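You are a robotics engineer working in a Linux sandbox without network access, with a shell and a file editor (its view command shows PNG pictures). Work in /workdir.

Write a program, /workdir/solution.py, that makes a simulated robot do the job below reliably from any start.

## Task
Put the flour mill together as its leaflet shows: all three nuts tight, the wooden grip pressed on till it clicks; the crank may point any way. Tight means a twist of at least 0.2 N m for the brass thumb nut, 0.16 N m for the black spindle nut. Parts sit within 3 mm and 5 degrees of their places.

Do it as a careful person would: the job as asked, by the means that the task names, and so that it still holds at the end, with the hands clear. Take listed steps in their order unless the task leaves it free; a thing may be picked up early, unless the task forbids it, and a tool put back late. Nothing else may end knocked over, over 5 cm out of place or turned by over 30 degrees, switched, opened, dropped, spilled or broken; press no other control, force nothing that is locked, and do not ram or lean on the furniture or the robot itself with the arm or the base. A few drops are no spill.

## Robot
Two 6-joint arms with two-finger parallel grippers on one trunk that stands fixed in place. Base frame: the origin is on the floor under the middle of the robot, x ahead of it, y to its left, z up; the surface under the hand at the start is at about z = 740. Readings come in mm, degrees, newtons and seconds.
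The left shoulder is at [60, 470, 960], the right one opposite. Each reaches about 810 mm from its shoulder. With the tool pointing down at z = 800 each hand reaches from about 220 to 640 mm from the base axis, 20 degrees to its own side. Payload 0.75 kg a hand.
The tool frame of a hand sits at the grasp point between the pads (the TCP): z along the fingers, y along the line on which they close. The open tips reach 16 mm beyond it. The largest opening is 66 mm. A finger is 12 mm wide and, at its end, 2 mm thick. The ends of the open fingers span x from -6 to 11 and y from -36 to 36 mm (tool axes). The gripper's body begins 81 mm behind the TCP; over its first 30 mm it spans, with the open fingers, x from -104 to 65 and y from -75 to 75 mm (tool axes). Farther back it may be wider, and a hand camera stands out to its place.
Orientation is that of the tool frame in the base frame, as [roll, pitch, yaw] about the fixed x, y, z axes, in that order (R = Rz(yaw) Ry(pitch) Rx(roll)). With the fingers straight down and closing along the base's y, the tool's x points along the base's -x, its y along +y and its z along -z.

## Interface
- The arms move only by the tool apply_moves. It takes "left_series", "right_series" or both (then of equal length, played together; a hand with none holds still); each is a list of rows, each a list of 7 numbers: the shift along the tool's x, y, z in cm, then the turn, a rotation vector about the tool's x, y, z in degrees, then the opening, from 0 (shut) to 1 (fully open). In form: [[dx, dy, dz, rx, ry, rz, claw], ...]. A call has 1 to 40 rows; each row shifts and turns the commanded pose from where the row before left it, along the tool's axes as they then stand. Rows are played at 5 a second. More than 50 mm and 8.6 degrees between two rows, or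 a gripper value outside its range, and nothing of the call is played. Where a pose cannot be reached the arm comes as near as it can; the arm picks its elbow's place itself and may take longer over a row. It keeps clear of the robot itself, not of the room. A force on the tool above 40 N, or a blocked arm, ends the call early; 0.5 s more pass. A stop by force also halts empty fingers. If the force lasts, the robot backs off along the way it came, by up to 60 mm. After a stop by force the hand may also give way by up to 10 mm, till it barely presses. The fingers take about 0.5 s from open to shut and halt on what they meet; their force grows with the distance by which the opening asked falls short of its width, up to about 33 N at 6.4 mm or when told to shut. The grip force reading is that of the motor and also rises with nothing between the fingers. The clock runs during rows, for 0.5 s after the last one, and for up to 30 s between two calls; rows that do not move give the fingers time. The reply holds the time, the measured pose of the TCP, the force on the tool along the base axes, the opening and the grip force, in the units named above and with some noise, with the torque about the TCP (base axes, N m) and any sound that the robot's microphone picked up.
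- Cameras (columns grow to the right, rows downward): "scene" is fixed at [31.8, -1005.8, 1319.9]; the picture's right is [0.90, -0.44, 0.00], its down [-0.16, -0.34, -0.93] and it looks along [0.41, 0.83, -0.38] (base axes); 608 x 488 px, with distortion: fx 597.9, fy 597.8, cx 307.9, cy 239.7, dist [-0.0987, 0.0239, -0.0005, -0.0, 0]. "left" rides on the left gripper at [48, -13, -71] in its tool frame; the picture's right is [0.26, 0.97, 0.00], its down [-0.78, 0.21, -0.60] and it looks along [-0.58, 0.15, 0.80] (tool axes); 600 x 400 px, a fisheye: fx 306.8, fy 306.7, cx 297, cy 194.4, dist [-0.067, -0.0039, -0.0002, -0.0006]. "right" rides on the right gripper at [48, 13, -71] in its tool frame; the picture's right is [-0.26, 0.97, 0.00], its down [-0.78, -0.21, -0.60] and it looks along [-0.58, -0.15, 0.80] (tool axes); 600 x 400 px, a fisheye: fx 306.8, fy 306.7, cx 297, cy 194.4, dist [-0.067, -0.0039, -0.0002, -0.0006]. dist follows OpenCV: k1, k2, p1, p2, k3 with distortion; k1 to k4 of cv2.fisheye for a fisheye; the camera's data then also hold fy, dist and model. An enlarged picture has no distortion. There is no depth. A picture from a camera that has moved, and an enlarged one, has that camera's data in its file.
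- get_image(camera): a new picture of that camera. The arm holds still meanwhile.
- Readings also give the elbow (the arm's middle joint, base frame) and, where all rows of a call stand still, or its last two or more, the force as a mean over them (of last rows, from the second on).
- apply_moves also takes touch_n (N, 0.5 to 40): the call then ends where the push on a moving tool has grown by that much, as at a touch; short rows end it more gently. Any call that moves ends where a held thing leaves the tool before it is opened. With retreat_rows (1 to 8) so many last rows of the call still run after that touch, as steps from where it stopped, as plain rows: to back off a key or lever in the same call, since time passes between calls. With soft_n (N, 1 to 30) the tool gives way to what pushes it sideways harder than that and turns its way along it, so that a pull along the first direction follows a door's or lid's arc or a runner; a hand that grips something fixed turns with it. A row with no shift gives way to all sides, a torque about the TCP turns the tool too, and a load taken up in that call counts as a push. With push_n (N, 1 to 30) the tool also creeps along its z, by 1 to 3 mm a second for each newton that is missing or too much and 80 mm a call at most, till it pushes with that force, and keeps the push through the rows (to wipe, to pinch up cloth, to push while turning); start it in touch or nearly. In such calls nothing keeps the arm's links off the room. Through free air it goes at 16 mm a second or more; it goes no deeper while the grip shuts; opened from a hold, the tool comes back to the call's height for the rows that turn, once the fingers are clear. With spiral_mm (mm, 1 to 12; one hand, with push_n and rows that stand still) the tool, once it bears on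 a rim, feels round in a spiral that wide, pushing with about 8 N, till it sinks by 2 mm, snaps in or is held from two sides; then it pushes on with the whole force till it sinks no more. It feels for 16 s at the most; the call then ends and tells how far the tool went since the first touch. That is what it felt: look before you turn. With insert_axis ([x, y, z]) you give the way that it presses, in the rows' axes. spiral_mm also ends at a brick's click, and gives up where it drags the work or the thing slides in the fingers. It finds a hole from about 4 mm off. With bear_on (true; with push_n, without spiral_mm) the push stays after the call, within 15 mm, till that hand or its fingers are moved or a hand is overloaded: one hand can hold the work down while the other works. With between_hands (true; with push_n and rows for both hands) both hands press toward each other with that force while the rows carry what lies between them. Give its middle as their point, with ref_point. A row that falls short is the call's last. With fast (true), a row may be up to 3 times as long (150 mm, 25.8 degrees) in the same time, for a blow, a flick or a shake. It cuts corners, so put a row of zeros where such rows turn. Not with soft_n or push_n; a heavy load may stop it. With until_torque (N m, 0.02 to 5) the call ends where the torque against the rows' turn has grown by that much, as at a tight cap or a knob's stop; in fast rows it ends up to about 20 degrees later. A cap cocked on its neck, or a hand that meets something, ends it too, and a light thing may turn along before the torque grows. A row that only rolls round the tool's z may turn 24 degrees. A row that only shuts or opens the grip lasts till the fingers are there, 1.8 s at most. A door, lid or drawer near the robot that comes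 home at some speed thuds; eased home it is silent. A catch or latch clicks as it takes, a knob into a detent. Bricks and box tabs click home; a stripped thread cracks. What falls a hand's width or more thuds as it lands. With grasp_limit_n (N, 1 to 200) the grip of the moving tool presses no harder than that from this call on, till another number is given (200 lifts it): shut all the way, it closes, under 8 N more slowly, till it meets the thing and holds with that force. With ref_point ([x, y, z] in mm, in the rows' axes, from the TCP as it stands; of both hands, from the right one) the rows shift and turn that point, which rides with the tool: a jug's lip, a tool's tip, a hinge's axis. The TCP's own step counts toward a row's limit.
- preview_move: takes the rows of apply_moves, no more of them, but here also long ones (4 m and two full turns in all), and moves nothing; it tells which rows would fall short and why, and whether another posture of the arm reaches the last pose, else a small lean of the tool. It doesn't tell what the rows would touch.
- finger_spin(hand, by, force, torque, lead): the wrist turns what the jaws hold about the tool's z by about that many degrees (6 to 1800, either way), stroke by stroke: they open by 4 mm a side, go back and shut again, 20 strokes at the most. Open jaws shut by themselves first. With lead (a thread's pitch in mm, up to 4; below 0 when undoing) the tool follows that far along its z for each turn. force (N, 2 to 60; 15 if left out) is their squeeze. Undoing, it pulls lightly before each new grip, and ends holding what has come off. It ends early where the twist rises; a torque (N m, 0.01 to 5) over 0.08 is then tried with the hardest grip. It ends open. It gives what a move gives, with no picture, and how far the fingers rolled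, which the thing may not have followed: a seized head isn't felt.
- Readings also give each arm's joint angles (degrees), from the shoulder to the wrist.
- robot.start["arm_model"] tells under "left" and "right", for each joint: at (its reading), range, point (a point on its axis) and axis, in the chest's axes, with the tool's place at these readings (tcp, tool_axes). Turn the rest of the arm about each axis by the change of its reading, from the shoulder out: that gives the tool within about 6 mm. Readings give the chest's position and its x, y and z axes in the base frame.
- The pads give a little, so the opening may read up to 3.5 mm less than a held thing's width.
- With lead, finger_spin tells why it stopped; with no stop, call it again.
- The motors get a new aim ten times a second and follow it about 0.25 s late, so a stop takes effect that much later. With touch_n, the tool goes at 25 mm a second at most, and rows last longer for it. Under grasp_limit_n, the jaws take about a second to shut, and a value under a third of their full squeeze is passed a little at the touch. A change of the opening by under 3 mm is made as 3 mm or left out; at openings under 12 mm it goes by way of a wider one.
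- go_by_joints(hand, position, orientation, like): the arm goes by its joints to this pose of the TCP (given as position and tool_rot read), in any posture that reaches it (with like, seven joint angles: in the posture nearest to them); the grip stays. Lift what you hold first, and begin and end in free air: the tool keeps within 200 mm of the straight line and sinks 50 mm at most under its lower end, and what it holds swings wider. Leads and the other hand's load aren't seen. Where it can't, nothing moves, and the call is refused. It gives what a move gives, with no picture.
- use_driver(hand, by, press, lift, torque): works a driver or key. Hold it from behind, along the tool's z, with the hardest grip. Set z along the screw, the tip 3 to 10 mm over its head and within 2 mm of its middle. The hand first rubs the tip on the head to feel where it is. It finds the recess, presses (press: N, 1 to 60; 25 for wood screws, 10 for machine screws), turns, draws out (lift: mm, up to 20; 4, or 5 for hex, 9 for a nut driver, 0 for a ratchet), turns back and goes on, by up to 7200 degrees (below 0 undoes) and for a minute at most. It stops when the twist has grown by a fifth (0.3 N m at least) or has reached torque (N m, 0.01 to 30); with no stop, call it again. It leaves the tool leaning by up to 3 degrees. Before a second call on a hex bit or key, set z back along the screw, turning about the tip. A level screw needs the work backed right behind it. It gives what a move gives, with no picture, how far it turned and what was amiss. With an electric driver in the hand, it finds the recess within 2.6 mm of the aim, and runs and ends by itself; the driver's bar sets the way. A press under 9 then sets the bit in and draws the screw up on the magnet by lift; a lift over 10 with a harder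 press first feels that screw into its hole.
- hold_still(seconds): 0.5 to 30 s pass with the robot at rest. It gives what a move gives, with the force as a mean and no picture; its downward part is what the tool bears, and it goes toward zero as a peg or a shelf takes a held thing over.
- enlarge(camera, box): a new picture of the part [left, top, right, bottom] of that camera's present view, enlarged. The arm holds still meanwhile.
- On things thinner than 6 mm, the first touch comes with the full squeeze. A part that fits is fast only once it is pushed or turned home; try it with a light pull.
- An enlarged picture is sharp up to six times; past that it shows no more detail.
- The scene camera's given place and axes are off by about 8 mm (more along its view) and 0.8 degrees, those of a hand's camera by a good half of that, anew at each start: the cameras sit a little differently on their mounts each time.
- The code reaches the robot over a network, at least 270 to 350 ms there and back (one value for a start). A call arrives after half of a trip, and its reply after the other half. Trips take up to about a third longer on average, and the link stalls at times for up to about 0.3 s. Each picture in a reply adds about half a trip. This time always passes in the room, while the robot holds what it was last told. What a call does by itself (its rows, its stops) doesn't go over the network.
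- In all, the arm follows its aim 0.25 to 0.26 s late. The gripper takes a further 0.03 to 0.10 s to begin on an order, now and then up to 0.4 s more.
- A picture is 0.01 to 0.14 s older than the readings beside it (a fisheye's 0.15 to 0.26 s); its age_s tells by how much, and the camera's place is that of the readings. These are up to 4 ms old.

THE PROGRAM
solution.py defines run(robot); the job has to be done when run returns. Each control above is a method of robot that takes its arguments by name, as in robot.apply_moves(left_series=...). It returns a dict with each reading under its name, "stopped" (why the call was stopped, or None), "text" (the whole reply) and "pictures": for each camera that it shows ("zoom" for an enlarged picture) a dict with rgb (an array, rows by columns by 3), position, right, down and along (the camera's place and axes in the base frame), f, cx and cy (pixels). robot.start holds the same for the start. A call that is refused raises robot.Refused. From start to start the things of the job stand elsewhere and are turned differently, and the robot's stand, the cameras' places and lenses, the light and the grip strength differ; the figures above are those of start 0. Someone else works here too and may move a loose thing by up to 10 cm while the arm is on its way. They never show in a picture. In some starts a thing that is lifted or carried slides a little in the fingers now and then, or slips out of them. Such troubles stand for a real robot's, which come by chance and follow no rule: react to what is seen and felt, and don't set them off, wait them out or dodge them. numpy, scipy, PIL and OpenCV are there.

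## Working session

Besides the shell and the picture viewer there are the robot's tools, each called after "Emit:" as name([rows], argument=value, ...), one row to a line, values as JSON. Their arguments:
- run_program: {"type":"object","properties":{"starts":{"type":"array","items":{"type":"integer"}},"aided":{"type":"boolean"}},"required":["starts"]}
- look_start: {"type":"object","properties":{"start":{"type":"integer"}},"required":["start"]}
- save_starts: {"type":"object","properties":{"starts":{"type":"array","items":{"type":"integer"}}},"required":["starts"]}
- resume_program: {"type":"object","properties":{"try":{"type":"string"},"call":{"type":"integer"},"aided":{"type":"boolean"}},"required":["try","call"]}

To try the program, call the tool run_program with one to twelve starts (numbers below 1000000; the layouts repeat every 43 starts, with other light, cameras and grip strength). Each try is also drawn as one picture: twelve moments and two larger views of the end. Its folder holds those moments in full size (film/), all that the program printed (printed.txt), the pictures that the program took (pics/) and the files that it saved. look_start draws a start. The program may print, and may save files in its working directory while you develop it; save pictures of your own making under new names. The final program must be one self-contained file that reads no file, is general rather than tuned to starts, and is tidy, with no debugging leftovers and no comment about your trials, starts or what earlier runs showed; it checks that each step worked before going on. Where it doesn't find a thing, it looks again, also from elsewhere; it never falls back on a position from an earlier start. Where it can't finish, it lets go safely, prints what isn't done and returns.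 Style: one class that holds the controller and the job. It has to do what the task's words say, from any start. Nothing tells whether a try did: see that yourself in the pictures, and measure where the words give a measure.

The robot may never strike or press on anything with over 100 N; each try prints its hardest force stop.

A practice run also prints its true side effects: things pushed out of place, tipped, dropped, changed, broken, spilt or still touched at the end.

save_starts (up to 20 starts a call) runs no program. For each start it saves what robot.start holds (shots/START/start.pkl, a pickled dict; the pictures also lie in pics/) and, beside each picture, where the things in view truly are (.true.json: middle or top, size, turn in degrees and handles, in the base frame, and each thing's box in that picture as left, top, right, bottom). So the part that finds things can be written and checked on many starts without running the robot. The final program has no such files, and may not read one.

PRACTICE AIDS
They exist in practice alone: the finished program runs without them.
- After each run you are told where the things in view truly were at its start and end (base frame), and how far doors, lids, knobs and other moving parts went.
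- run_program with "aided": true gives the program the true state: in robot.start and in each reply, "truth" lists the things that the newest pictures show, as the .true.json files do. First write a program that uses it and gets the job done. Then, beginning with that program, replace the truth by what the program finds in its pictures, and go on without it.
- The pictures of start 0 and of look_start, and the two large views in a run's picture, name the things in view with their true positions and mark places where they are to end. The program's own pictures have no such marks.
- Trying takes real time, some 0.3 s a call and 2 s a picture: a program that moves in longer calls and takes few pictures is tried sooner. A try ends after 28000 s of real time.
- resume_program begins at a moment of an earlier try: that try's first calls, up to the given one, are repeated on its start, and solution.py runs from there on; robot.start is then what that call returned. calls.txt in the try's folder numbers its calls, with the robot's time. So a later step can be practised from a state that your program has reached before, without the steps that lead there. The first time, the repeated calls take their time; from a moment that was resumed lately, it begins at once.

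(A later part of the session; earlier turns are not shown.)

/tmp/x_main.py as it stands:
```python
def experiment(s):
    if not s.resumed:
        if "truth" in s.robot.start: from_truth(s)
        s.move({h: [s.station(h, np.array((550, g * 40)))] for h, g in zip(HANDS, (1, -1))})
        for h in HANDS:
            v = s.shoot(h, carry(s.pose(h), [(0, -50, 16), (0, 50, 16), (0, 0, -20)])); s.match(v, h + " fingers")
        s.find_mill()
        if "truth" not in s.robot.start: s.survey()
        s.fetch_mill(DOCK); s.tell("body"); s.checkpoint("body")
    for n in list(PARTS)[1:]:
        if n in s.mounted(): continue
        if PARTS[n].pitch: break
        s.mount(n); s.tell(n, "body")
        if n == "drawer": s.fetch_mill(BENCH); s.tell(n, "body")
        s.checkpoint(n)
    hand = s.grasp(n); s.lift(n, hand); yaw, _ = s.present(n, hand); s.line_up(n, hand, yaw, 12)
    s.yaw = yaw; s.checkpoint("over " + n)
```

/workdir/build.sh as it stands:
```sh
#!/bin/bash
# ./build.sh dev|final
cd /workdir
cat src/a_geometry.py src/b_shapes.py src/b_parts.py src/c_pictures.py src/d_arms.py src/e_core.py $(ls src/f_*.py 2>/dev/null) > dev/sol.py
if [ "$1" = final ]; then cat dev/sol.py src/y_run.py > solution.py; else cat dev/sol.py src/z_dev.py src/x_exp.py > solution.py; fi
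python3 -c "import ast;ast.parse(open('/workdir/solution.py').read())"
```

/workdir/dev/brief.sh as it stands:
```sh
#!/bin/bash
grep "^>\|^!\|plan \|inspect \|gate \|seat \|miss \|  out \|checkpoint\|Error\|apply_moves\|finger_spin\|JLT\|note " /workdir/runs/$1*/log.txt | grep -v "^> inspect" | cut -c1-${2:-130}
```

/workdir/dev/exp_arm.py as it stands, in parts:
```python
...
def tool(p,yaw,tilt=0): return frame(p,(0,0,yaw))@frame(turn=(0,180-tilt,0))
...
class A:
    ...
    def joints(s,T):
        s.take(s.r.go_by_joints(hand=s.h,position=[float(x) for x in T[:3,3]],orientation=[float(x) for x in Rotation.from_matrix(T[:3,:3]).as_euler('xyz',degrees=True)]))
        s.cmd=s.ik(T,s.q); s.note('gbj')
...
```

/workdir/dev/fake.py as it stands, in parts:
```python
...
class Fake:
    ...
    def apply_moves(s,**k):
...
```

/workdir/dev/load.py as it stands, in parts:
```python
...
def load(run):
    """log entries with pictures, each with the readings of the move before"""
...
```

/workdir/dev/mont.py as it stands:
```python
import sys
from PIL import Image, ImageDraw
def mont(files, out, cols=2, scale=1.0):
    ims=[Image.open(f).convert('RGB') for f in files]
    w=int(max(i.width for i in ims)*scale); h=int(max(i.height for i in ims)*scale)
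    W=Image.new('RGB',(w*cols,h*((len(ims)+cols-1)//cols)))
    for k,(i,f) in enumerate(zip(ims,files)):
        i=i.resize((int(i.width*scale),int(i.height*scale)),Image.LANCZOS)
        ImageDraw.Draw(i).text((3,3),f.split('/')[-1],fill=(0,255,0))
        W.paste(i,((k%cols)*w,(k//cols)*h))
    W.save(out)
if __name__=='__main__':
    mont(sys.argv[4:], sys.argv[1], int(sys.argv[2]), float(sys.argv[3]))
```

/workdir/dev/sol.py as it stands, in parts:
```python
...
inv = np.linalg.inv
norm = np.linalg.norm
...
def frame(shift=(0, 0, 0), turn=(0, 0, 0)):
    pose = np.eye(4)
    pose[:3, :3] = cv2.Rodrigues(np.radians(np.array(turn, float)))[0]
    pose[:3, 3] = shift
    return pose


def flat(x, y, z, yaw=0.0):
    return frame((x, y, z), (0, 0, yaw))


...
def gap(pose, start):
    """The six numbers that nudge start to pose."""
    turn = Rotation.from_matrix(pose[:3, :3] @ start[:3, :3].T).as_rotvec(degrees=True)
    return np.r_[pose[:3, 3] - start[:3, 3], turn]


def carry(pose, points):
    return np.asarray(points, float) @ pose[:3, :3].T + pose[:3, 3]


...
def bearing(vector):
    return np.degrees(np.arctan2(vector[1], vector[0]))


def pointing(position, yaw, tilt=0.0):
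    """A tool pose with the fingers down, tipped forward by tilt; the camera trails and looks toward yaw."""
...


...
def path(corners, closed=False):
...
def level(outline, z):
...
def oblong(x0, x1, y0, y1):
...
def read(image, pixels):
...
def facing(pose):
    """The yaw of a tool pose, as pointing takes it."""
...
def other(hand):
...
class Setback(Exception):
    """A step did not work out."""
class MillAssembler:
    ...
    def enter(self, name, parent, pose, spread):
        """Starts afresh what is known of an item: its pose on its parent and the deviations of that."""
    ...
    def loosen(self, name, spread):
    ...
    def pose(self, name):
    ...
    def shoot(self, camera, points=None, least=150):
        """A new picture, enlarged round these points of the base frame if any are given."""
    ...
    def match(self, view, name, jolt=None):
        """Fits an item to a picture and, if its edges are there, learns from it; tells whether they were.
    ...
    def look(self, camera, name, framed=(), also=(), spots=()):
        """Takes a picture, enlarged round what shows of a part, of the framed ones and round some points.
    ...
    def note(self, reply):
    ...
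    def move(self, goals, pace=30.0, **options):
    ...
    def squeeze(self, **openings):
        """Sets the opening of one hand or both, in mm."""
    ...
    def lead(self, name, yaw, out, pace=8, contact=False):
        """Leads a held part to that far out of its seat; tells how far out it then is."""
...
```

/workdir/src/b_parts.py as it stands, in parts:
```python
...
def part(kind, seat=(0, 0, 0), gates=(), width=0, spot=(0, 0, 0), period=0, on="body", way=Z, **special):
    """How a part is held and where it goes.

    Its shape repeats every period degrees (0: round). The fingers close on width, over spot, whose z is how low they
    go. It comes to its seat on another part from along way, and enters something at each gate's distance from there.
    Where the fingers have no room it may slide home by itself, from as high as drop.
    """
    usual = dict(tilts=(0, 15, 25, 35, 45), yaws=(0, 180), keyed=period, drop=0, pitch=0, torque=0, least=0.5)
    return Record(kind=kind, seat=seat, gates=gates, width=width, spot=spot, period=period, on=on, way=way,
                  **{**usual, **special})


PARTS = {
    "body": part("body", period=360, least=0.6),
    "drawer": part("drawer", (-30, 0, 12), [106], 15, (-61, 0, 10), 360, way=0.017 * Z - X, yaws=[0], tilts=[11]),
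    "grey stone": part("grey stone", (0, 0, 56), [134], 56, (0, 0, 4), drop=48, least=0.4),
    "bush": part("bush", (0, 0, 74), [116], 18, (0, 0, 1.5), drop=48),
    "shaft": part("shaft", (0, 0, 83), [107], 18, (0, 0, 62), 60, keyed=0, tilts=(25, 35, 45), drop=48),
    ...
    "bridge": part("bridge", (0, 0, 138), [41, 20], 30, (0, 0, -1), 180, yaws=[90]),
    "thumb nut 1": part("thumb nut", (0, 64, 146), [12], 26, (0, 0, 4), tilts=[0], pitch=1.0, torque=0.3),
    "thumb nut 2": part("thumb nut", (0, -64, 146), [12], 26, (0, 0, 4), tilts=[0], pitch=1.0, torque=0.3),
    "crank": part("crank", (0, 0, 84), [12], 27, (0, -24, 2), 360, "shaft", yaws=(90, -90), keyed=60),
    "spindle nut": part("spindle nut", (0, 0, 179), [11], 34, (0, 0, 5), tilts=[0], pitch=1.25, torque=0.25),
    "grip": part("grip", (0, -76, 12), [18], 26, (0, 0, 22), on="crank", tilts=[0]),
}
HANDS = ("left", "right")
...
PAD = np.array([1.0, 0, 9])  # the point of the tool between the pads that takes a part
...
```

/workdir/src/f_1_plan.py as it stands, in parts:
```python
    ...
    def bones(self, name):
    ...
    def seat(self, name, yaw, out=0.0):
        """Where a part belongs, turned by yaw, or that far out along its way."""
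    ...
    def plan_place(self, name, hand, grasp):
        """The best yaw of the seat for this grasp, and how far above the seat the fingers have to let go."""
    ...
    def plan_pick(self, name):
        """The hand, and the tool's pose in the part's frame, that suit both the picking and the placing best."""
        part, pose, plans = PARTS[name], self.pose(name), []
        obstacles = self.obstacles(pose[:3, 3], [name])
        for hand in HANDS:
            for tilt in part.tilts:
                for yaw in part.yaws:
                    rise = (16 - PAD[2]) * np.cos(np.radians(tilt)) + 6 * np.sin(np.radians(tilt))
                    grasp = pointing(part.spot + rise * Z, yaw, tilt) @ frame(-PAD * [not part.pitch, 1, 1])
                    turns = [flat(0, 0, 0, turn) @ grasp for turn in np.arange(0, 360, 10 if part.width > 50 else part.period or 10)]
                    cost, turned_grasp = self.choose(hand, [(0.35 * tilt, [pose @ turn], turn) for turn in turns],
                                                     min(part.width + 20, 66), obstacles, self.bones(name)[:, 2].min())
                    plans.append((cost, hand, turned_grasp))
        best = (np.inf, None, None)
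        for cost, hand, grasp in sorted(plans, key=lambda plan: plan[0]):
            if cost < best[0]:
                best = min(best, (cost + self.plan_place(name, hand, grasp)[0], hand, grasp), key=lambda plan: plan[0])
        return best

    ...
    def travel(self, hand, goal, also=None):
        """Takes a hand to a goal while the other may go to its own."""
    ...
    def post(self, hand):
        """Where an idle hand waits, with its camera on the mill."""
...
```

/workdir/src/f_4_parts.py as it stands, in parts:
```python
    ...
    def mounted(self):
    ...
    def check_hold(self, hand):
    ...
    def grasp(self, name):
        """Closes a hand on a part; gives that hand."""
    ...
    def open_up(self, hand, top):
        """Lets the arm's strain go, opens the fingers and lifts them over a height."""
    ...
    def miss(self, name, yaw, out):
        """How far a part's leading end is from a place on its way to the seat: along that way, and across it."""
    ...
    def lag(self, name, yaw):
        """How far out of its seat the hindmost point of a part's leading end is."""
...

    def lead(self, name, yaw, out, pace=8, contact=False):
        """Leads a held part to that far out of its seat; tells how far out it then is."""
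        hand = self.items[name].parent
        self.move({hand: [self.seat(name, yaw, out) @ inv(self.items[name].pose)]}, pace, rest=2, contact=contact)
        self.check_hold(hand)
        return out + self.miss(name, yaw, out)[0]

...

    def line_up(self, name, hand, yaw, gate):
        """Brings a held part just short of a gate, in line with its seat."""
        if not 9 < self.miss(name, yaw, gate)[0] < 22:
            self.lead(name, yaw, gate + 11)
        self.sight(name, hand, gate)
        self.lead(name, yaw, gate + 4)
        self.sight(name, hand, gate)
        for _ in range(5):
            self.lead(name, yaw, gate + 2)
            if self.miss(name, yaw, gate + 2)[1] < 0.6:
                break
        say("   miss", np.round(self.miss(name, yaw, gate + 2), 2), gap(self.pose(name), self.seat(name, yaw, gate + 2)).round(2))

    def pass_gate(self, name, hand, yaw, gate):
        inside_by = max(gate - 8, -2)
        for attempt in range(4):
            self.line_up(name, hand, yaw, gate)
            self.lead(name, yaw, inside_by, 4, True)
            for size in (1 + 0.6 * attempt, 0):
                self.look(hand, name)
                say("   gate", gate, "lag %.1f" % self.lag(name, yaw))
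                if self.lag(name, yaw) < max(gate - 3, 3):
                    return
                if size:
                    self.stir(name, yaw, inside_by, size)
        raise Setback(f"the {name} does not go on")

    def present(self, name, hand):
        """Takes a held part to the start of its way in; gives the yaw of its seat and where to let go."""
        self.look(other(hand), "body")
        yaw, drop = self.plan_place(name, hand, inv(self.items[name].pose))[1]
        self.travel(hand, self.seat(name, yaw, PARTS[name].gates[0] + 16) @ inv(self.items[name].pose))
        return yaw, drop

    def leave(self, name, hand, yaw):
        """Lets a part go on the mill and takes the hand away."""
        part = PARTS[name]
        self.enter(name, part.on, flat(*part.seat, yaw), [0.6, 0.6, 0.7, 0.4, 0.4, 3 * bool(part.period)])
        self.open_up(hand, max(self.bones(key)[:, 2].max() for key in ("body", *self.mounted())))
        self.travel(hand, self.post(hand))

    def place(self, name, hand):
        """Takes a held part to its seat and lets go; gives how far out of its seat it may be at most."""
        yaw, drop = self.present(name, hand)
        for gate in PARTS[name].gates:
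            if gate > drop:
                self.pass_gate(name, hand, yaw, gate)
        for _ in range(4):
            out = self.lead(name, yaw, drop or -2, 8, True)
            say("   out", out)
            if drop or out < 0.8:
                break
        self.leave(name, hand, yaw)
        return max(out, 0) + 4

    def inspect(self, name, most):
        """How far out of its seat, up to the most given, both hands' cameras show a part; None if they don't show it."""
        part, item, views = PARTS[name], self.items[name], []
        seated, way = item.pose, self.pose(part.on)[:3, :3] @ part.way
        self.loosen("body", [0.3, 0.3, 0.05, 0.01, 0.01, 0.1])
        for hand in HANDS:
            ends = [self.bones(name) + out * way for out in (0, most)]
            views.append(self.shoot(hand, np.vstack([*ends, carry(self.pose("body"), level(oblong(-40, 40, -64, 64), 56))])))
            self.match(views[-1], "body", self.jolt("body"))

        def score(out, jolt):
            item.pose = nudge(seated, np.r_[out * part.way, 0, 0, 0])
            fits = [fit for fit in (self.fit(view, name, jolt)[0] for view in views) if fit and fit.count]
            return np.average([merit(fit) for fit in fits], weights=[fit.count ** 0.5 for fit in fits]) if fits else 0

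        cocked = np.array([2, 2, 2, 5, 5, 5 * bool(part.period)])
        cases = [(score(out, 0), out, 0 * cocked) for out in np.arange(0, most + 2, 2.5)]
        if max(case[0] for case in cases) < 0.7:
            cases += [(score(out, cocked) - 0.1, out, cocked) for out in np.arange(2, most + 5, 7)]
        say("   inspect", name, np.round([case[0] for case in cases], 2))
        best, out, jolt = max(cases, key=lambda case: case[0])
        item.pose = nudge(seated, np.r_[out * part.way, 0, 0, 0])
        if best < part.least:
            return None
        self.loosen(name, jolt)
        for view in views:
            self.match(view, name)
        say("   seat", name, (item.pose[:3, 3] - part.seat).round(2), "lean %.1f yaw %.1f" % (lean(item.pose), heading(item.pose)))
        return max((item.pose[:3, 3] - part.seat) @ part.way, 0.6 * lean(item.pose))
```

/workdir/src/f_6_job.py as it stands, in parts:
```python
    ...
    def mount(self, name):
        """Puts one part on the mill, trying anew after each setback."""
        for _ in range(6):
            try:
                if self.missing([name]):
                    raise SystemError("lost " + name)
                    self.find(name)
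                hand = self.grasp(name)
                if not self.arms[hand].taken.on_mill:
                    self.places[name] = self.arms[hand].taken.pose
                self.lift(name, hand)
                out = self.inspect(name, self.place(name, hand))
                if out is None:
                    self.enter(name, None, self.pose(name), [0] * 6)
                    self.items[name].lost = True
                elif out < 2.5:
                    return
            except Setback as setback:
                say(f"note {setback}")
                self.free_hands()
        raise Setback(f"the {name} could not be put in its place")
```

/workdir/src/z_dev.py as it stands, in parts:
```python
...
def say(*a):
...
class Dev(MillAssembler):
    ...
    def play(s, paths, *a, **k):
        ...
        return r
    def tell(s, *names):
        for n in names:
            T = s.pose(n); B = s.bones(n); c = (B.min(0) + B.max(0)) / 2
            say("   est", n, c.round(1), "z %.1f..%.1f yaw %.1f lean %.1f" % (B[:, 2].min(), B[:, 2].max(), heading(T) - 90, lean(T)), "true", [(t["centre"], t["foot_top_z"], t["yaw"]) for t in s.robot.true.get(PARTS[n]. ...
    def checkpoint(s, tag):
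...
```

```bash
cd /workdir && python3 - <<'E'
import pickle,numpy as np
calls,_=pickle.load(open('runs/029_start2/tap.pkl','rb'))
for k in (1,2,4,6,7,10,12):
    n,kw,r=calls[k]
    print(k,n,{a:(len(b),np.round(b[0],2).tolist()) if isinstance(b,list) else b for a,b in kw.items()})
    print('   ',r['right_position'],r['right_tool_rot'],r['right_joint angles'],r['left_position'])
    print('   ',[l for l in r['text'].split('\n') if not l.startswith(('left_','right_','chest','truth','t:'))])
E
python3 dev/mont.py /tmp/m.png 3 0.7 runs/029_start2/v00[1-3].jpg; ls runs/029_start2/film
```

```text
1 apply_moves {'right_series': (6, [0.15, 0.02, 0.49, 0.03, 0.4, -0.01, 0.0])}
    [242.3, 43.6, 905.7] [-177.8, 7.8, -111.0] [71.4, 36.2, 0.0, 66.0, -2.7, 70.2, 3.3] [180.3, 156.0, 978.2]
    ["right joints allow a turn about the tool's z of: [170.0, -170.0]"]
2 apply_moves {'right_series': (7, [0.0, 0.0, 0.0, 0.0, 0.0, -21.89, 0.0])}
    [218.5, 47.6, 900.7] [-178.3, -6.2, 43.1] [73.6, 36.6, 0.0, 66.1, -1.8, 71.0, -149.1] [180.3, 156.0, 978.2]
    ["right joints allow a turn about the tool's z of: [320.0, -20.0]", 'stopped in row 7 (right hand): the held thing left the tool; the commanded pose is now the measured one']
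4 apply_moves {'right_series': (13, [0.0, 0.0, 0.0, 0.0, 0.0, 23.01, 0.0]), 'until_torque': 0.1}
    [218.7, 45.5, 898.6] [175.7, -4.3, 104.4] [73.5, 36.6, 0.0, 66.5, -1.6, 71.0, 149.6] [180.3, 155.9, 978.2]
    ["right joints allow a turn about the tool's z of: [20.0, -320.0]"]
6 apply_moves {'right_series': (13, [0.0, 0.0, 0.0, 0.0, 0.0, -23.06, 0.52])}
    [266.6, 30.3, 904.3] [-179.4, -7.2, 38.4] [68.7, 36.2, 0.0, 66.2, -3.3, 71.0, -148.9] [180.3, 155.9, 978.1]
    ["right joints allow a turn about the tool's z of: [320.0, -20.0]"]
7 apply_moves {'right_series': (4, [-0.23, -0.9, -0.43, 0.16, -0.55, 0.18, 0.52])}
    [247.4, 34.8, 905.6] [179.1, -3.8, 36.5] [70.7, 38.6, 0.0, 61.5, -3.0, 77.2, -145.2] [180.3, 155.9, 978.1]
    ["right joints allow a turn about the tool's z of: [320.0, -20.0]"]
10 apply_moves {'right_series': (13, [0.0, 0.0, 0.0, 0.0, 0.0, 22.77, 0.33]), 'until_torque': 0.1}
    [192.4, 58.4, 909.4] [177.0, -3.0, 108.0] [76.3, 38.7, 0.0, 60.5, -1.0, 76.6, 148.5] [180.4, 156.0, 978.1]
    ["right joints allow a turn about the tool's z of: [20.0, -320.0]"]
12 apply_moves {'right_series': (13, [0.0, 0.0, 0.0, 0.0, 0.0, -22.98, 0.52])}
    [192.4, 57.2, 908.5] [-178.8, -3.7, 46.1] [76.2, 38.8, 0.0, 60.6, -0.9, 76.8, -149.8] [180.4, 156.0, 978.0]
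    ["right joints allow a turn about the tool's z of: [320.0, -20.0]"]
00_755s.png
01_755s.png
02_798s.png
03_798s.png
04_798s.png
05_798s.png
06_843s.png
07_843s.png
08_843s.png
09_843s.png
10_875s.png
11_875s.png
```

View /tmp/m.png

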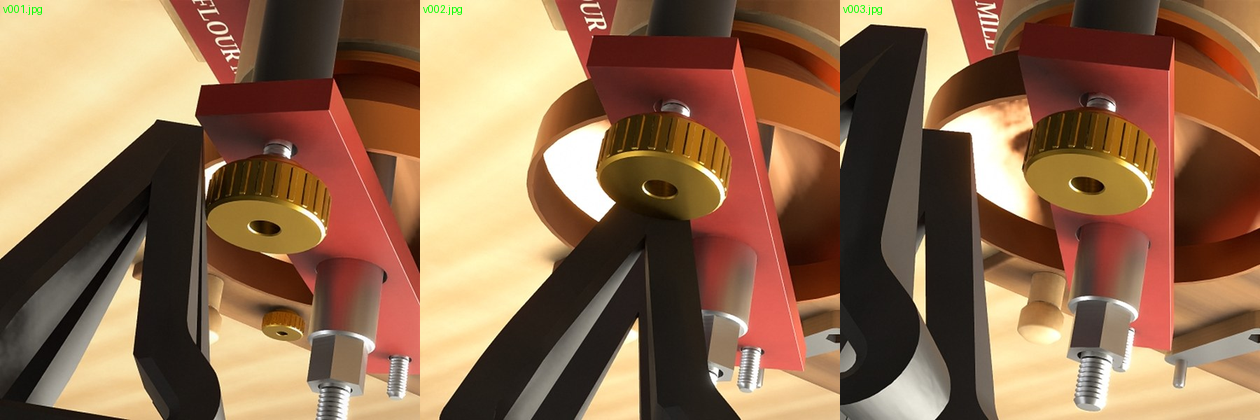

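```bash
cd /workdir && cat > src/x_exp.py <<'E'
def experiment(s):
    n, yaw = "thumb nut 1", s.yaw; hand = s.items[n].parent; arm = s.arms[hand]
    def state(tag):
        say(tag, "t", s.reply["t"], "tcp", s.pose(hand)[:3, 3].round(1), "roll", arm.joints[5].round(1), "F", s.reply[hand + "_wrist_force"], "T", s.reply[hand + "_wrist_torque"], "w", arm.width, s.reply[hand + "_finger_force"])
    def snap():
        v = s.shoot(hand, carry(s.pose(hand), level(oblong(-15, 15, -25, 25), 10)), 100)
        s.loosen(n, [3, 1, 3, 2, 2, 0]); s.match(v, n)
        say("   true", [(t["centre"], t["yaw"], t["tilt"]) for t in s.robot.true.get("thumb nut", []) if t["centre"][2] > 800], "held", s.items[n].pose[:3, 3].round(1))
    def roll(to, step=23.9, **o):
        turn = to - arm.joints[5]; rows = int(abs(turn) / step) + 1
        s.note(s.robot.apply_moves(**{hand + "_series": [[0, 0, 0, 0, 0, turn / rows, arm.opening / 66]] * rows}, **o))
    say("held", s.items[n].pose[:3, 3])
    say("out", s.lead(n, yaw, 3, 4, True)); state("pressed"); snap()
    for to in (-20, -43, -66, -89, -112, -135):
        roll(to); state("back"); snap()
        if arm.width < 20: break
E
./build.sh dev
```

```text
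(no output)
```

Emit:
resume_program(try="027_start2", call=401, aided=true)

```text
start 2: the program ran to its end; ended at 771 s after 14 calls; force stops 0; side effects: mill nut is still touched; picture: runs/030_start2/film.png
truly, at the start (base frame, mm): red mill body middle [536.0, -5.0, 835.0], turned -95.0 degrees; flour drawer middle [500.0, -155.0, 767.0], turned -90.0 degrees; grey millstone middle [431.0, 208.0, 759.0], turned -96.0 degrees; brass bush middle [525.0, 328.0, 754.0], turned -96.0 degrees; drive shaft middle [643.0, 169.0, 798.0], turned -96.0 degrees; beige millstone middle [443.0, 317.0, 760.0], turned -96.0 degrees; wooden stone casing middle [540.0, 193.0, 771.0], turned -96.0 degrees; copper hopper middle [629.0, 298.0, 770.0], turned -96.0 degrees; black pillar middle [677.0, -180.0, 791.0], turned -90.0 degrees; black pillar middle [677.0, -280.0, 791.0], turned -90.0 degrees; red bridge bar middle [620.0, -230.0, 762.0], turned -90.0 degrees; mill crank middle [558.0, -278.0, 765.0], turned -90.0 degrees; brass thumb nut middle [500.0, -235.0, 757.0], turned -90.0 degrees; brass thumb nut middle [500.0, -305.0, 757.0], turned -90.0 degrees; black spindle nut middle [440.0, -235.0, 758.0], turned -90.0 degrees; wooden crank grip middle [440.0, -305.0, 770.0], turned -90.0 degrees
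truly, at the end (base frame, mm): red mill body middle [303.0, 5.0, 835.0], turned -33.0 degrees; flour drawer middle [285.0, -21.0, 768.0], turned -33.0 degrees; drive shaft middle [303.0, 5.0, 870.0], turned -129.0 degrees; wooden stone casing middle [303.0, 5.0, 816.0], turned -159.0 degrees; copper hopper middle [303.0, 5.0, 854.0], turned -169.0 degrees; black pillar middle [249.0, 40.0, 836.0], turned -52.0 degrees; black pillar middle [356.0, -29.0, 836.0], turned 29.0 degrees; red bridge bar middle [303.0, 5.0, 881.0], turned -33.0 degrees; mill crank middle [558.0, -278.0, 765.0], turned -90.0 degrees; brass thumb nut middle [249.0, 40.0, 898.0], turned -86.0 degrees; brass thumb nut middle [500.0, -305.0, 757.0], turned -90.0 degrees; black spindle nut middle [440.0, -235.0, 758.0], turned -90.0 degrees; wooden crank grip middle [440.0, -305.0, 770.0], turned -90.0 degrees; millstone board middle [542.0, 256.0, 752.0], turned -96.0 degrees
```

```bash
cd /workdir && cut -c1-200 runs/030_start2/log.txt | grep -v "flaws\|squeeze\|  v0"; python3 dev/mont.py /tmp/m.png 4 0.65 runs/030_start2/v00*.jpg
```

```text
held [ 3.19  0.21 16.31]
   #1 right to [248.  31. 905.] err [-0.7  0.3  2.6  0.3 -0.3  0. ] F [2. 1. 8.] w 24.9 strain [ 0.   0.4 -0.2  0.2  0.2  0. ]
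out 5.62583344729033
pressed t 758.4 tcp [247.3  31.1 907.3] roll 3.2 F [1.5, 1.3, 8.4] T [-0.13, 0.16, 0.01] w 24.9 33.0
   true [([247.0, 28.0, 898.0], -55.0, 0)] held [ 3.3  0.4 16.3]
back t 760.2 tcp [246.4  31.9 907.1] roll -17.4 F [-0.2, 2.5, 6.3] T [-0.18, 0.08, -0.4] w 24.4 33.0
   true [([247.0, 28.0, 898.0], -52.0, 0)] held [ 3.6  0.6 16.1]
back t 762.3 tcp [244.7  32.  906. ] roll -43.9 F [-3.5, -4.2, 2.5] T [0.14, -0.03, -0.21] w 24.4 33.1
   true [([247.0, 28.0, 898.0], -52.0, 0)] held [ 4.1  0.8 15.3]
back t 764.1 tcp [242.8  32.2 905. ] roll -66.1 F [1.2, 4.8, 10.2] T [-0.35, 0.26, -0.19] w 24.9 32.5
   true [([247.0, 28.0, 898.0], -52.0, 0)] held [ 4.9  1.  14.7]
back t 765.9 tcp [238.   32.5 904.6] roll -87.6 F [-4.2, -1.3, 8.5] T [-0.23, 0.08, -0.4] w 24.9 33.0
   true [([247.0, 28.0, 898.0], -52.0, 0)] held [ 8.6  0.8 14.9]
back t 767.9 tcp [231.8  30.5 904.4] roll -112.8 F [-8.5, -12.0, 9.7] T [-0.07, 0.0, -0.25] w 20.9 32.3
   true [([249.0, 31.0, 899.0], -55.0, 1)] held [15.5  0.6 13.8]
   #13 apply_moves stopped in row 1 (right hand): the held thing left the tool; the commanded pose is now the measured one stopped in row 1 (right hand): the held thing left the tool; the commanded po
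back t 770.1 tcp [223.4  34.7 902.2] roll -133.7 F [0.6, 1.4, 1.4] T [-0.04, 0.06, 0.01] w 0.0 24.1
   true [([249.0, 40.0, 898.0], -86.0, 0)] held [24.4  5.  13. ]
cpu 2.959697623
```

View /tmp/m.png

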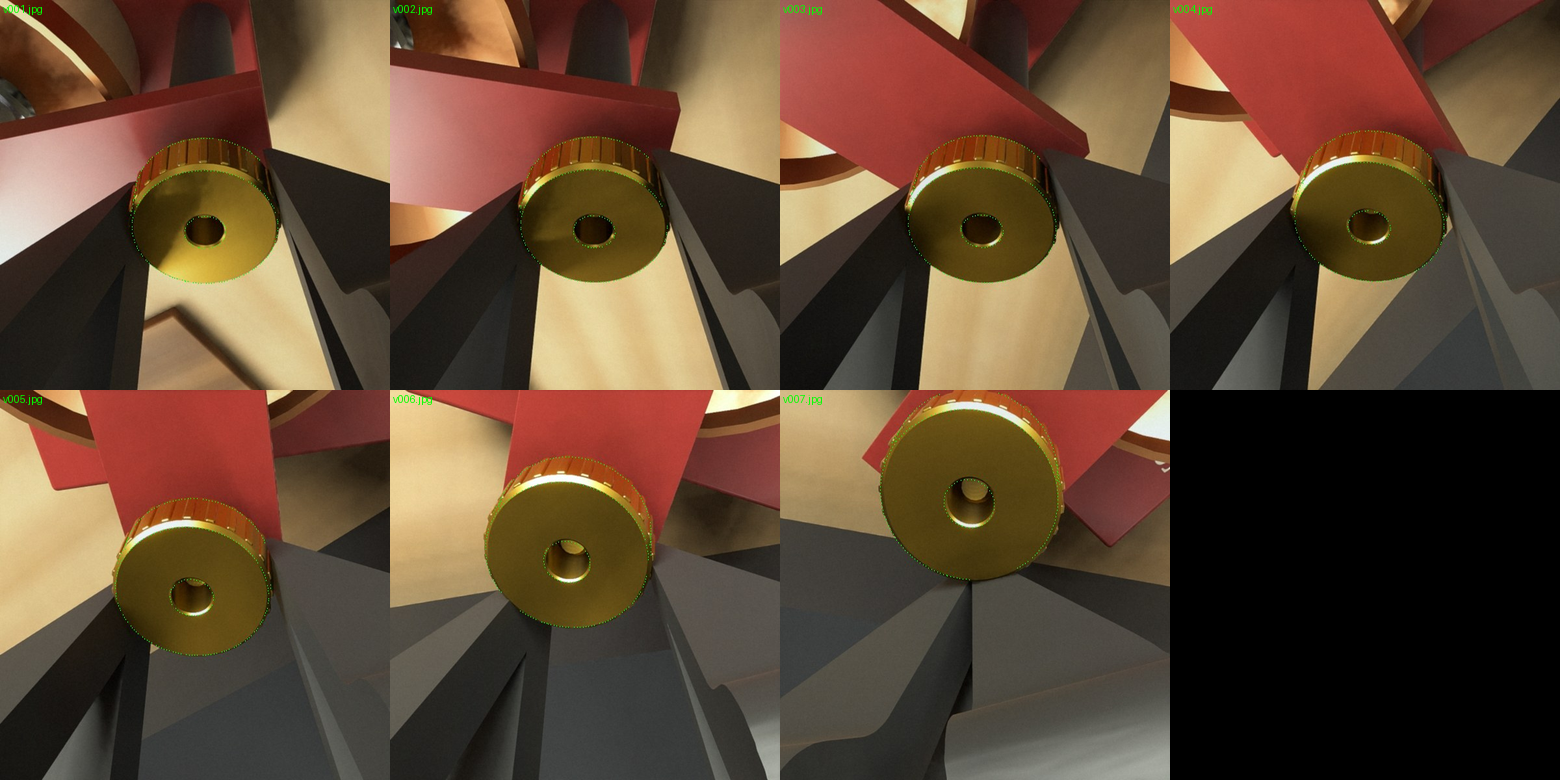

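```bash
cd /workdir
cat > src/x_exp.py <<'E'
def experiment(s):
    n, yaw = "thumb nut 1", s.yaw; hand = s.items[n].parent; arm = s.arms[hand]
    def state(tag):
        say(tag, "t", s.reply["t"], "tcp", s.pose(hand)[:3, 3].round(1), "roll", arm.joints[5].round(1), "F", s.reply[hand + "_wrist_force"], "Tz", s.reply[hand + "_wrist_torque"][2], "w", arm.width, s.reply[hand + "_finger_force"])
    def snap():
        s.loosen(n, [0.1, 0.1, 1.5, 0, 0, 0]); s.look(hand, n, [], ["bridge"])
        say("   true", [(t["centre"], t["yaw"]) for t in s.robot.true.get("thumb nut", []) if t["centre"][2] > 800], s.items[n].pose[:3, 3].round(1), "in hand", (inv(s.pose(hand)) @ s.pose(n))[:3, 3].round(1))
    def roll(to, step=23.9, **o):
        turn = to - arm.joints[5]; rows = int(abs(turn) / step) + 1
        s.note(s.robot.apply_moves(**{hand + "_series": [[0, 0, 0, 0, 0, turn / rows, arm.opening / 66]] * rows}, **o))
    out = s.lead(n, yaw, 4, 4, True); say("out", out); state("pressed")
    s.enter(n, "body", flat(0, 64, 146 + out), [0.4, 0.4, 1, 0.3, 0.3, 0]); arm.held = None
    s.move({hand: [s.pose(hand)]}); s.squeeze(**{hand: 36})
    for k in range(9):
        roll(-150); state("back"); snap()
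        for _ in range(4):
            goal = pointing(carry(s.pose("body"), [*s.items[n].pose[:2, 3], 146 + 21]), facing(s.pose(hand)))
            off = gap(s.pose(hand), goal)
            if norm(off[:2]) < 1 and abs(off[2]) < 2.5: break
            s.move({hand: [goal]})
        s.squeeze(**{hand: 23}); state("shut")
        roll(150, until_torque=0.08); state("on")
        if s.reply["stopped"]: break
        s.squeeze(**{hand: 36})
    snap(); s.checkpoint("snug")
    s.squeeze(**{hand: 36}); roll(0); state("open"); s.squeeze(**{hand: 0}); state("shut")
    for k in range(25):
        roll(arm.joints[5] + 1.5); state("step")
        if abs(s.reply[hand + "_wrist_torque"][2]) > 0.33: break
    snap()
    s.squeeze(**{hand: 36}); state("open"); snap()
E
./build.sh dev
```

```text
(no output)
```

Emit:
resume_program(try="027_start2", call=401, aided=true)

```text
start 2: the program ran to its end; ended at 886 s after 70 calls; force stops 0; side effects: none; picture: runs/031_start2/film.png
truly, at the start (base frame, mm): red mill body middle [536.0, -5.0, 835.0], turned -95.0 degrees; flour drawer middle [500.0, -155.0, 767.0], turned -90.0 degrees; grey millstone middle [431.0, 208.0, 759.0], turned -96.0 degrees; brass bush middle [525.0, 328.0, 754.0], turned -96.0 degrees; drive shaft middle [643.0, 169.0, 798.0], turned -96.0 degrees; beige millstone middle [443.0, 317.0, 760.0], turned -96.0 degrees; wooden stone casing middle [540.0, 193.0, 771.0], turned -96.0 degrees; copper hopper middle [629.0, 298.0, 770.0], turned -96.0 degrees; black pillar middle [677.0, -180.0, 791.0], turned -90.0 degrees; black pillar middle [677.0, -280.0, 791.0], turned -90.0 degrees; red bridge bar middle [620.0, -230.0, 762.0], turned -90.0 degrees; mill crank middle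 [558.0, -278.0, 765.0], turned -90.0 degrees; brass thumb nut middle [500.0, -235.0, 757.0], turned -90.0 degrees; brass thumb nut middle [500.0, -305.0, 757.0], turned -90.0 degrees; black spindle nut middle [440.0, -235.0, 758.0], turned -90.0 degrees; wooden crank grip middle [440.0, -305.0, 770.0], turned -90.0 degrees
truly, at the end (base frame, mm): red mill body middle [303.0, -3.0, 835.0], turned -28.0 degrees; flour drawer middle [288.0, -30.0, 768.0], turned -28.0 degrees; drive shaft middle [303.0, -2.0, 870.0], turned -124.0 degrees; beige millstone middle [303.0, -2.0, 823.0], turned -60.0 degrees; wooden stone casing middle [303.0, -3.0, 816.0], turned -154.0 degrees; copper hopper middle [304.0, -3.0, 854.0], turned -164.0 degrees; black pillar middle [247.0, 27.0, 836.0], turned -47.0 degrees; black pillar middle [359.0, -32.0, 836.0], turned 34.0 degrees; red bridge bar middle [303.0, -3.0, 881.0], turned -28.0 degrees; mill crank middle [558.0, -278.0, 765.0], turned -90.0 degrees; brass thumb nut middle [246.0, 27.0, 892.0], turned -63.0 degrees; brass thumb nut middle [500.0, -305.0, 757.0], turned -90.0 degrees; black spindle nut middle [440.0, -235.0, 758.0], turned -90.0 degrees; wooden crank grip middle [440.0, -305.0, 770.0], turned -90.0 degrees; millstone board middle [542.0, 256.0, 752.0], turned -96.0 degrees; crank board middle [555.0, -230.0, 752.0], turned -90.0 degrees
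```

```bash
cd /workdir && cut -c1-170 runs/031_start2/log.txt | grep -v "flaws\|squeeze\|  v0\|right to"
```

```text
out 5.63670289153455
pressed t 758.4 tcp [247.2  30.9 907.3] roll 3.3 F [1.2, 0.2, 5.8] Tz 0.02 w 24.9 33.0
back t 763.5 tcp [247.4  30.1 904.9] roll -149.9 F [-1.0, -3.7, 1.2] Tz 0.01 w 35.9 0.0
   true [([247.0, 28.0, 898.0], -54.0)] [  0.9  63.5 152.3] in hand [-2.1  1.1 13.7]
shut t 768.8 tcp [247.7  30.6 906.4] roll -151.0 F [1.1, 3.6, 6.8] Tz -0.02 w 25.3 12.9
on t 773.4 tcp [246.4  29.4 904.7] roll 149.6 F [-3.5, -8.6, 0.5] Tz 0.01 w 25.3 12.3
back t 778.3 tcp [248.9  30.8 904.8] roll -149.5 F [-2.5, -4.0, 0.0] Tz 0.02 w 36.3 0.0
   true [([247.0, 28.0, 897.0], 9.0)] [  0.7  63.4 151.4] in hand [-2.6  0.3 14.8]
shut t 783.8 tcp [246.5  29.6 905.8] roll -149.9 F [5.6, 15.5, -0.7] Tz -0.04 w 25.3 12.4
on t 788.0 tcp [246.1  30.1 906.1] roll 149.6 F [3.3, 13.7, 0.1] Tz 0.01 w 24.6 11.2
back t 793.1 tcp [248.8  27.2 907.2] roll -149.7 F [2.2, 5.6, -1.1] Tz -0.02 w 35.6 0.2
   true [([247.0, 28.0, 896.0], 83.0)] [  0.9  63.3 150.8] in hand [-0.3 -2.3 17.8]
shut t 798.2 tcp [247.1  30.  906.1] roll -149.4 F [-3.0, -9.1, 0.1] Tz -0.02 w 24.6 9.8
on t 802.9 tcp [246.2  30.2 904.7] roll 149.2 F [-3.0, -7.0, 0.3] Tz 0.03 w 24.6 10.0
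back t 807.7 tcp [247.3  29.7 904.8] roll -149.5 F [-0.9, -4.6, -0.5] Tz -0.01 w 35.6 0.1
   true [([247.0, 28.0, 895.0], 145.0)] [  0.9  63.3 150. ] in hand [-0.5  0.4 16.1]
shut t 810.0 tcp [247.3  30.2 905.4] roll -149.7 F [-1.1, -0.7, 2.1] Tz -0.01 w 24.6 9.7
on t 815.5 tcp [246.2  30.3 904.2] roll 149.4 F [0.1, 2.1, 3.9] Tz 0.02 w 24.6 9.1
back t 820.3 tcp [247.4  29.7 903.9] roll -149.2 F [-0.5, 0.7, 0.5] Tz -0.01 w 35.6 0.1
   true [([247.0, 28.0, 894.0], -154.0)] [  1.   63.2 149.3] in hand [-0.5  0.3 15.9]
shut t 822.6 tcp [247.4  30.3 904.2] roll -149.6 F [-1.4, -1.3, -0.6] Tz -0.08 w 24.6 9.1
on t 827.6 tcp [246.1  30.4 903.3] roll 149.5 F [-1.5, -2.1, 0.2] Tz 0.03 w 24.6 9.3
back t 832.5 tcp [248.4  29.5 904.1] roll -149.5 F [-1.7, -4.8, 0.2] Tz 0.01 w 35.6 0.1
   true [([247.0, 28.0, 894.0], -94.0)] [  1.1  63.2 148.6] in hand [-1.1 -0.1 16.6]
shut t 840.5 tcp [247.1  29.7 907.5] roll -150.0 F [-3.7, -12.9, 0.4] Tz 0.04 w 24.6 9.4
on t 844.0 tcp [245.9  30.2 906.3] roll 149.9 F [-0.4, 0.6, 1.2] Tz 0.01 w 24.6 9.4
back t 848.6 tcp [247.6  30.  906.5] roll -149.5 F [-0.7, -1.1, 0.5] Tz 0.0 w 35.6 0.1
   true [([247.0, 28.0, 893.0], -34.0)] [  1.   63.2 147.8] in hand [-1.   0.6 20.2]
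shut t 855.1 tcp [245.9  28.7 904.2] roll -150.3 F [-3.0, -8.1, 0.3] Tz 0.05 w 24.6 9.5
on t 858.6 tcp [245.8  28.6 903.2] roll 149.2 F [0.4, 2.4, 3.7] Tz 0.1 w 24.6 9.0
back t 863.5 tcp [248.8  26.9 901.4] roll -149.8 F [2.9, 7.6, 0.6] Tz -0.02 w 35.6 0.1
   true [([247.0, 27.0, 892.0], 26.0)] [  1.1  63.2 147. ] in hand [-0.5 -2.5 15.4]
shut t 870.0 tcp [246.7  29.1 904.6] roll -149.8 F [2.0, 8.4, 0.1] Tz -0.02 w 24.6 8.6
   #58 apply_moves stopped in row 5 (right hand): the torque grew by the amount asked; the commanded pose is now the measured one stopped in row 5 (right hand): the torqu
on t 872.2 tcp [246.3  27.8 904.3] roll -72.0 F [-0.3, -2.2, -0.3] Tz -0.16 w 24.9 11.5
   true [([246.0, 27.0, 892.0], -58.0)] [  0.5  63.5 144.3] in hand [-1.9  0.  21. ]
checkpoint snug call 460
open t 876.1 tcp [246.8  28.2 904.3] roll -0.6 F [1.8, 5.3, 0.8] Tz -0.02 w 35.6 0.1
shut t 877.5 tcp [246.1  28.4 903.9] roll -0.5 F [2.9, 7.2, 2.3] Tz 0.05 w 24.6 33.4
step t 878.5 tcp [246.   28.4 903.9] roll -0.4 F [1.1, 0.9, -0.7] Tz 0.21 w 24.6 33.3
step t 879.5 tcp [246.   28.4 903.8] roll 1.2 F [0.4, -1.7, -0.1] Tz 0.29 w 24.6 33.2
step t 880.6 tcp [245.9  28.3 903.9] roll 2.2 F [-1.9, -7.4, -1.4] Tz 0.29 w 24.6 32.8
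step t 881.6 tcp [246.   28.5 903.9] roll 3.4 F [1.4, 3.3, 1.2] Tz 0.32 w 24.6 32.9
step t 882.6 tcp [245.9  28.5 903.9] roll 4.8 F [2.1, 3.6, 1.5] Tz 0.34 w 24.6 33.4
   true [([246.0, 27.0, 892.0], -63.0)] [  0.4  63.9 145. ] in hand [-0.6 -0.  20.1]
open t 884.9 tcp [246.9  29.4 902.9] roll 7.0 F [2.7, 8.2, 0.8] Tz -0.01 w 35.6 0.1
   true [([246.0, 27.0, 892.0], -63.0)] [  0.5  63.9 144.6] in hand [ 0.1 -0.3 19.4]
cpu 5.675235962
```

```bash
cd /workdir
cat > src/f_5_nuts.py <<'E'

    # ------------------------------------------------------------ screwing

    def roll(self, hand, turn, rest=0, **options):
        """Rolls a hand about its own axis, clockwise from behind; tells whether it went all the way."""
        count, claw = int(abs(turn) / 23.9) + 1, self.arms[hand].opening / 66
        rows = [[0, 0, 0, 0, 0, float(turn) / count, claw]] * count + [[0] * 6 + [claw]] * rest
        self.note(self.robot.apply_moves(**{hand + "_series": rows}, **options))
        return not self.reply["stopped"]

    def straddle(self, name, hand, angle):
        """Opens the fingers, winds the wrist to an angle and centres it over a nut, as low as its seat allows."""
        part, arm = PARTS[name], self.arms[hand]
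        self.squeeze(**{hand: part.width + 10})
        if not self.roll(hand, angle - arm.joints[5]):
            raise Setback("the wrist was blocked")
        self.loosen(name, [0.1, 0.1, 1.5, 0, 0, 0])
        if not self.look(hand, name, [], ["body", "bridge"]):
            raise Setback(f"the {name} does not show on its rod")
        for _ in range(5):
            spot = carry(self.pose(part.on), [*self.items[name].pose[:2, 3], part.seat[2] + 21.5])
            goal = pointing(spot, facing(self.pose(hand)))
            off = gap(self.pose(hand), goal)
            if norm(off[:2]) < 1.2 and abs(off[2]) < 2.5:
                break
            self.move({hand: [goal]}, 12)
        say("   nut", self.items[name].pose[:3, 3].round(1), "off", off[:3].round(1))

    def wrench(self, name, hand):
        """Turns a snug nut on in small steps with the hardest grip; tells whether it is then tight."""
        self.straddle(name, hand, -20)
        self.squeeze(**{hand: 0})
        twists = []
        while len(twists) < 20 and (len(twists) < 4 or max(twists) > 0.12):
            self.roll(hand, 1.5, 3)
            twists.append(-self.arms[hand].read[:3, 2] @ self.reply[hand + "_wrist_torque"])
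            if twists[-1] > 1.65 * PARTS[name].torque:
                break
        say("   twists", np.round(twists, 2))
        return max(twists) > 1.35 * PARTS[name].torque

    def tighten(self, name):
        """Runs a nut down its thread stroke by stroke, with a light grip, and pulls it tight."""
        part, spot = PARTS[name], self.pose(name)[:3, 3]
        hand = min(HANDS, key=lambda hand: norm(spot - self.arms[hand].shoulder))
        self.arms[hand].opening = part.width + 10
        self.travel(hand, pointing(spot + 55 * Z, bearing(spot - self.arms[hand].shoulder)), self.post(other(hand)))
        for stroke in range(14):
            self.straddle(name, hand, -150)
            self.squeeze(**{hand: part.width - 3.5})
            if (not self.roll(hand, 300, until_torque=0.08) or stroke > 8) and self.wrench(name, hand):
                self.squeeze(**{hand: part.width + 10})
                return self.withdraw(hand)
        raise Setback(f"the {name} does not get tight")
E
python3 - <<'E'
def sub(f,a,b):
    t=open(f).read(); assert t.count(a)==1,(f,a,t.count(a)); open(f,'w').write(t.replace(a,b))
f='src/f_4_parts.py'
t=open(f).read()
a=t.index('    def lead(self'); b=t.index('    def line_up(self')
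t=t[:a]+'''    def lead(self, name, yaw, out, pace=8, contact=False, **options):
        """Leads a held part to that far out of its seat; tells how far out it then is."""
        hand = self.items[name].parent
        self.move({hand: [self.seat(name, yaw, out) @ inv(self.items[name].pose)]}, pace, rest=2, contact=contact, **options)
        self.check_hold(hand)
        return self.miss(name, yaw, 0)[0]

    def stir(self, name, yaw, size):
        """Bears lightly on a held part while it circles and rocks a little, so that it may find its way."""
        hand, way, out = self.items[name].parent, PARTS[name].way, self.miss(name, yaw, 0)[0]
        self.lead(name, yaw, out)
        self.play({hand: [self.seat(name, yaw + 2.5 * size * np.sin(1.5 * angle), out - min(angle * 2, 5))
                          @ frame(size * np.sin(angle / 4) * carry(frame(turn=np.degrees(angle) * way), Y))
                          @ inv(self.items[name].pose) for angle in np.linspace(0, 4 * np.pi, 20)[1:]]}, contact=True)
        self.check_hold(hand)

'''+t[b:]
a=t.index('    def pass_gate(self'); b=t.index('    def inspect(self')
t=t[:a]+'''    def pass_gate(self, name, hand, yaw, gate):
        for attempt in range(4):
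            self.line_up(name, hand, yaw, gate)
            self.lead(name, yaw, max(gate - 8, -2), 4, True)
            for size in (1 + 0.6 * attempt, 0):
                self.look(hand, name)
                say("   gate", gate, "lag %.1f" % self.lag(name, yaw))
                if self.lag(name, yaw) < max(gate - 3, 3):
                    return
                if size:
                    self.stir(name, yaw, size)
        raise Setback(f"the {name} does not go on")

    def descend(self, name, yaw, goal):
        """Leads a held part on to that far out of its seat, or firmly home; tells how far out it ends."""
        for attempt in range(6):
            out = self.lead(name, yaw, goal or -2, 8, True, touch_n=22)
            say("   out", out)
            if out < (goal + 4 if goal else 0.8):
                break
            if out > 4:
                self.stir(name, yaw, 1 + 0.3 * attempt)
        return out

    def withdraw(self, hand):
        self.open_up(hand, max(self.bones(name)[:, 2].max() for name in ("body", *self.mounted())))
        self.travel(hand, self.post(hand))

    def place(self, name, hand):
        """Takes a held part to its seat and lets go; gives how far out of its seat it may be at most."""
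        part = PARTS[name]
        self.look(other(hand), "body")
        yaw, drop = self.plan_place(name, hand, inv(self.items[name].pose))[1]
        self.travel(hand, self.seat(name, yaw, part.gates[0] + 16) @ inv(self.items[name].pose))
        for gate in part.gates:
            if gate > drop:
                self.pass_gate(name, hand, yaw, gate)
        if name == "grip": self.yaw = yaw; self.checkpoint("on pin"); raise SystemError("stop")
        out = self.descend(name, yaw, drop + part.thread)
        self.enter(name, part.on, flat(*part.seat, yaw), [0.6, 0.6, 0.7, 0.4, 0.4, 3 * bool(part.period)])
        self.withdraw(hand)
        return max(out, 0) + 4

'''+t[b:]
open(f,'w').write(t)
f='src/b_parts.py'
sub(f,'drop=0, pitch=0, torque=0,','drop=0, thread=0, torque=0,')
sub(f,'''    Where the fingers have no room it may slide home by itself, from as high as drop.
''','''    Where the fingers have no room it may slide home by itself, from as high as drop. A nut meets its thread that far
    out, and is tight at its torque.
''')
sub(f,'(0, 64, 146), [12], 26, (0, 0, 4), tilts=[0], pitch=1.0, torque=0.3)','(0, 64, 145.5), [13], 26, (0, 0, 4), tilts=[0], thread=6, torque=0.2)')
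sub(f,'(0, -64, 146), [12], 26, (0, 0, 4), tilts=[0], pitch=1.0, torque=0.3)','(0, -64, 145.5), [13], 26, (0, 0, 4), tilts=[0], thread=6, torque=0.2)')
sub(f,'tilts=[0], pitch=1.25, torque=0.25)','tilts=[0], thread=6, torque=0.16)')
sub(f,'on="crank", tilts=[0])','on="crank", tilts=(0, 15, 25))')
sub('src/f_1_plan.py','frame(-PAD * [not part.pitch, 1, 1])','frame(-PAD)')
sub('src/f_6_job.py','''                elif out < 2.5:
                    return
''','''                elif out < PARTS[name].thread + 2.5:
                    if PARTS[name].thread:
                        self.checkpoint("on " + name)
                        self.tighten(name)
                        self.items[name].pose[2, 3] = PARTS[name].seat[2]
                        self.inspect(name, 7)
                    return
''')
sub('src/z_dev.py','    def tell(s','''    def roll(s, hand, turn, *a, **k):
        ok = super().roll(hand, turn, *a, **k)
        if abs(turn) > 5: say("   #%d roll %.0f ->" % (len(s.robot.calls) - 1, turn), s.arms[hand].joints[5], s.pose(hand)[:3, 3].round(1), "F", np.round(s.reply[hand + "_wrist_force"]), "w", s.arms[hand].width, s.reply[hand + "_finger_force"])
        return ok
    def tell(s''')
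t=open('/tmp/x_main.py').read()
t=t.replace('        if PARTS[n].pitch: break\n','')
t=t[:t.index('    hand = s.grasp(n)')]
open('src/x_exp.py','w').write(t); open('/tmp/x_main.py','w').write(t)
E
sed -i 's/inspect \\|/inspect \\|twists \\|/' dev/brief.sh
python3 - <<'E'
import sys; sys.path.insert(0,'/workdir/dev')
import pickle,numpy as np
d=pickle.load(open('/workdir/runs/027_start2/state_bridge.pkl','rb'))
for h,a in d['arms'].items(): print(h, a.axes[5]@a.tool[:3,2])
E
./build.sh dev && echo "/workdir/runs/027_start2/state_bridge.pkl 379" > resume.txt
```

```text
left -0.9999996593024902
right 0.9999997024100478
```

Emit:
resume_program(try="027_start2", call=379, aided=true)

```text
start 2: the program ran to its end; ended at 1075 s after 237 calls; force stops 0; side effects: none; picture: runs/032_start2/film.png
truly, at the start (base frame, mm): red mill body middle [536.0, -5.0, 835.0], turned -95.0 degrees; flour drawer middle [500.0, -155.0, 767.0], turned -90.0 degrees; grey millstone middle [431.0, 208.0, 759.0], turned -96.0 degrees; brass bush middle [525.0, 328.0, 754.0], turned -96.0 degrees; drive shaft middle [643.0, 169.0, 798.0], turned -96.0 degrees; beige millstone middle [443.0, 317.0, 760.0], turned -96.0 degrees; wooden stone casing middle [540.0, 193.0, 771.0], turned -96.0 degrees; copper hopper middle [629.0, 298.0, 770.0], turned -96.0 degrees; black pillar middle [677.0, -180.0, 791.0], turned -90.0 degrees; black pillar middle [677.0, -280.0, 791.0], turned -90.0 degrees; red bridge bar middle [620.0, -230.0, 762.0], turned -90.0 degrees; mill crank middle [558.0, -278.0, 765.0], turned -90.0 degrees; brass thumb nut middle [500.0, -235.0, 757.0], turned -90.0 degrees; brass thumb nut middle [500.0, -305.0, 757.0], turned -90.0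 degrees; black spindle nut middle [440.0, -235.0, 758.0], turned -90.0 degrees; wooden crank grip middle [440.0, -305.0, 770.0], turned -90.0 degrees
truly, at the end (base frame, mm): red mill body middle [303.0, 2.0, 835.0], turned -31.0 degrees; flour drawer middle [286.0, -24.0, 768.0], turned -31.0 degrees; drive shaft middle [303.0, 2.0, 870.0], turned -127.0 degrees; wooden stone casing middle [303.0, 2.0, 816.0], turned -157.0 degrees; copper hopper middle [303.0, 1.0, 854.0], turned -167.0 degrees; black pillar middle [248.0, 35.0, 836.0], turned -49.0 degrees; black pillar middle [358.0, -31.0, 836.0], turned 29.0 degrees; red bridge bar middle [302.0, 2.0, 881.0], turned -31.0 degrees; mill crank middle [558.0, -278.0, 765.0], turned -90.0 degrees; brass thumb nut middle [248.0, 35.0, 897.0], turned -23.0 degrees; brass thumb nut middle [500.0, -305.0, 757.0], turned -90.0 degrees; black spindle nut middle [440.0, -235.0, 758.0], turned -90.0 degrees; wooden crank grip middle [440.0, -305.0, 770.0], turned -90.0 degrees; crank board middle [555.0, -230.0, 752.0], turned -90.0 degrees
Traceback (most recent call last):
  File "solution.py", line 1609, in run
    try: experiment(job)
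         ~~~~~~~~~~^^^^^
  File "solution.py", line 1623, in experiment
    s.mount(n); s.tell(n, "body")
    ~~~~~~~^^^
  File "solution.py", line 1468, in mount
    raise SystemError("lost " + name)
SystemError: lost thumb nut 1
```

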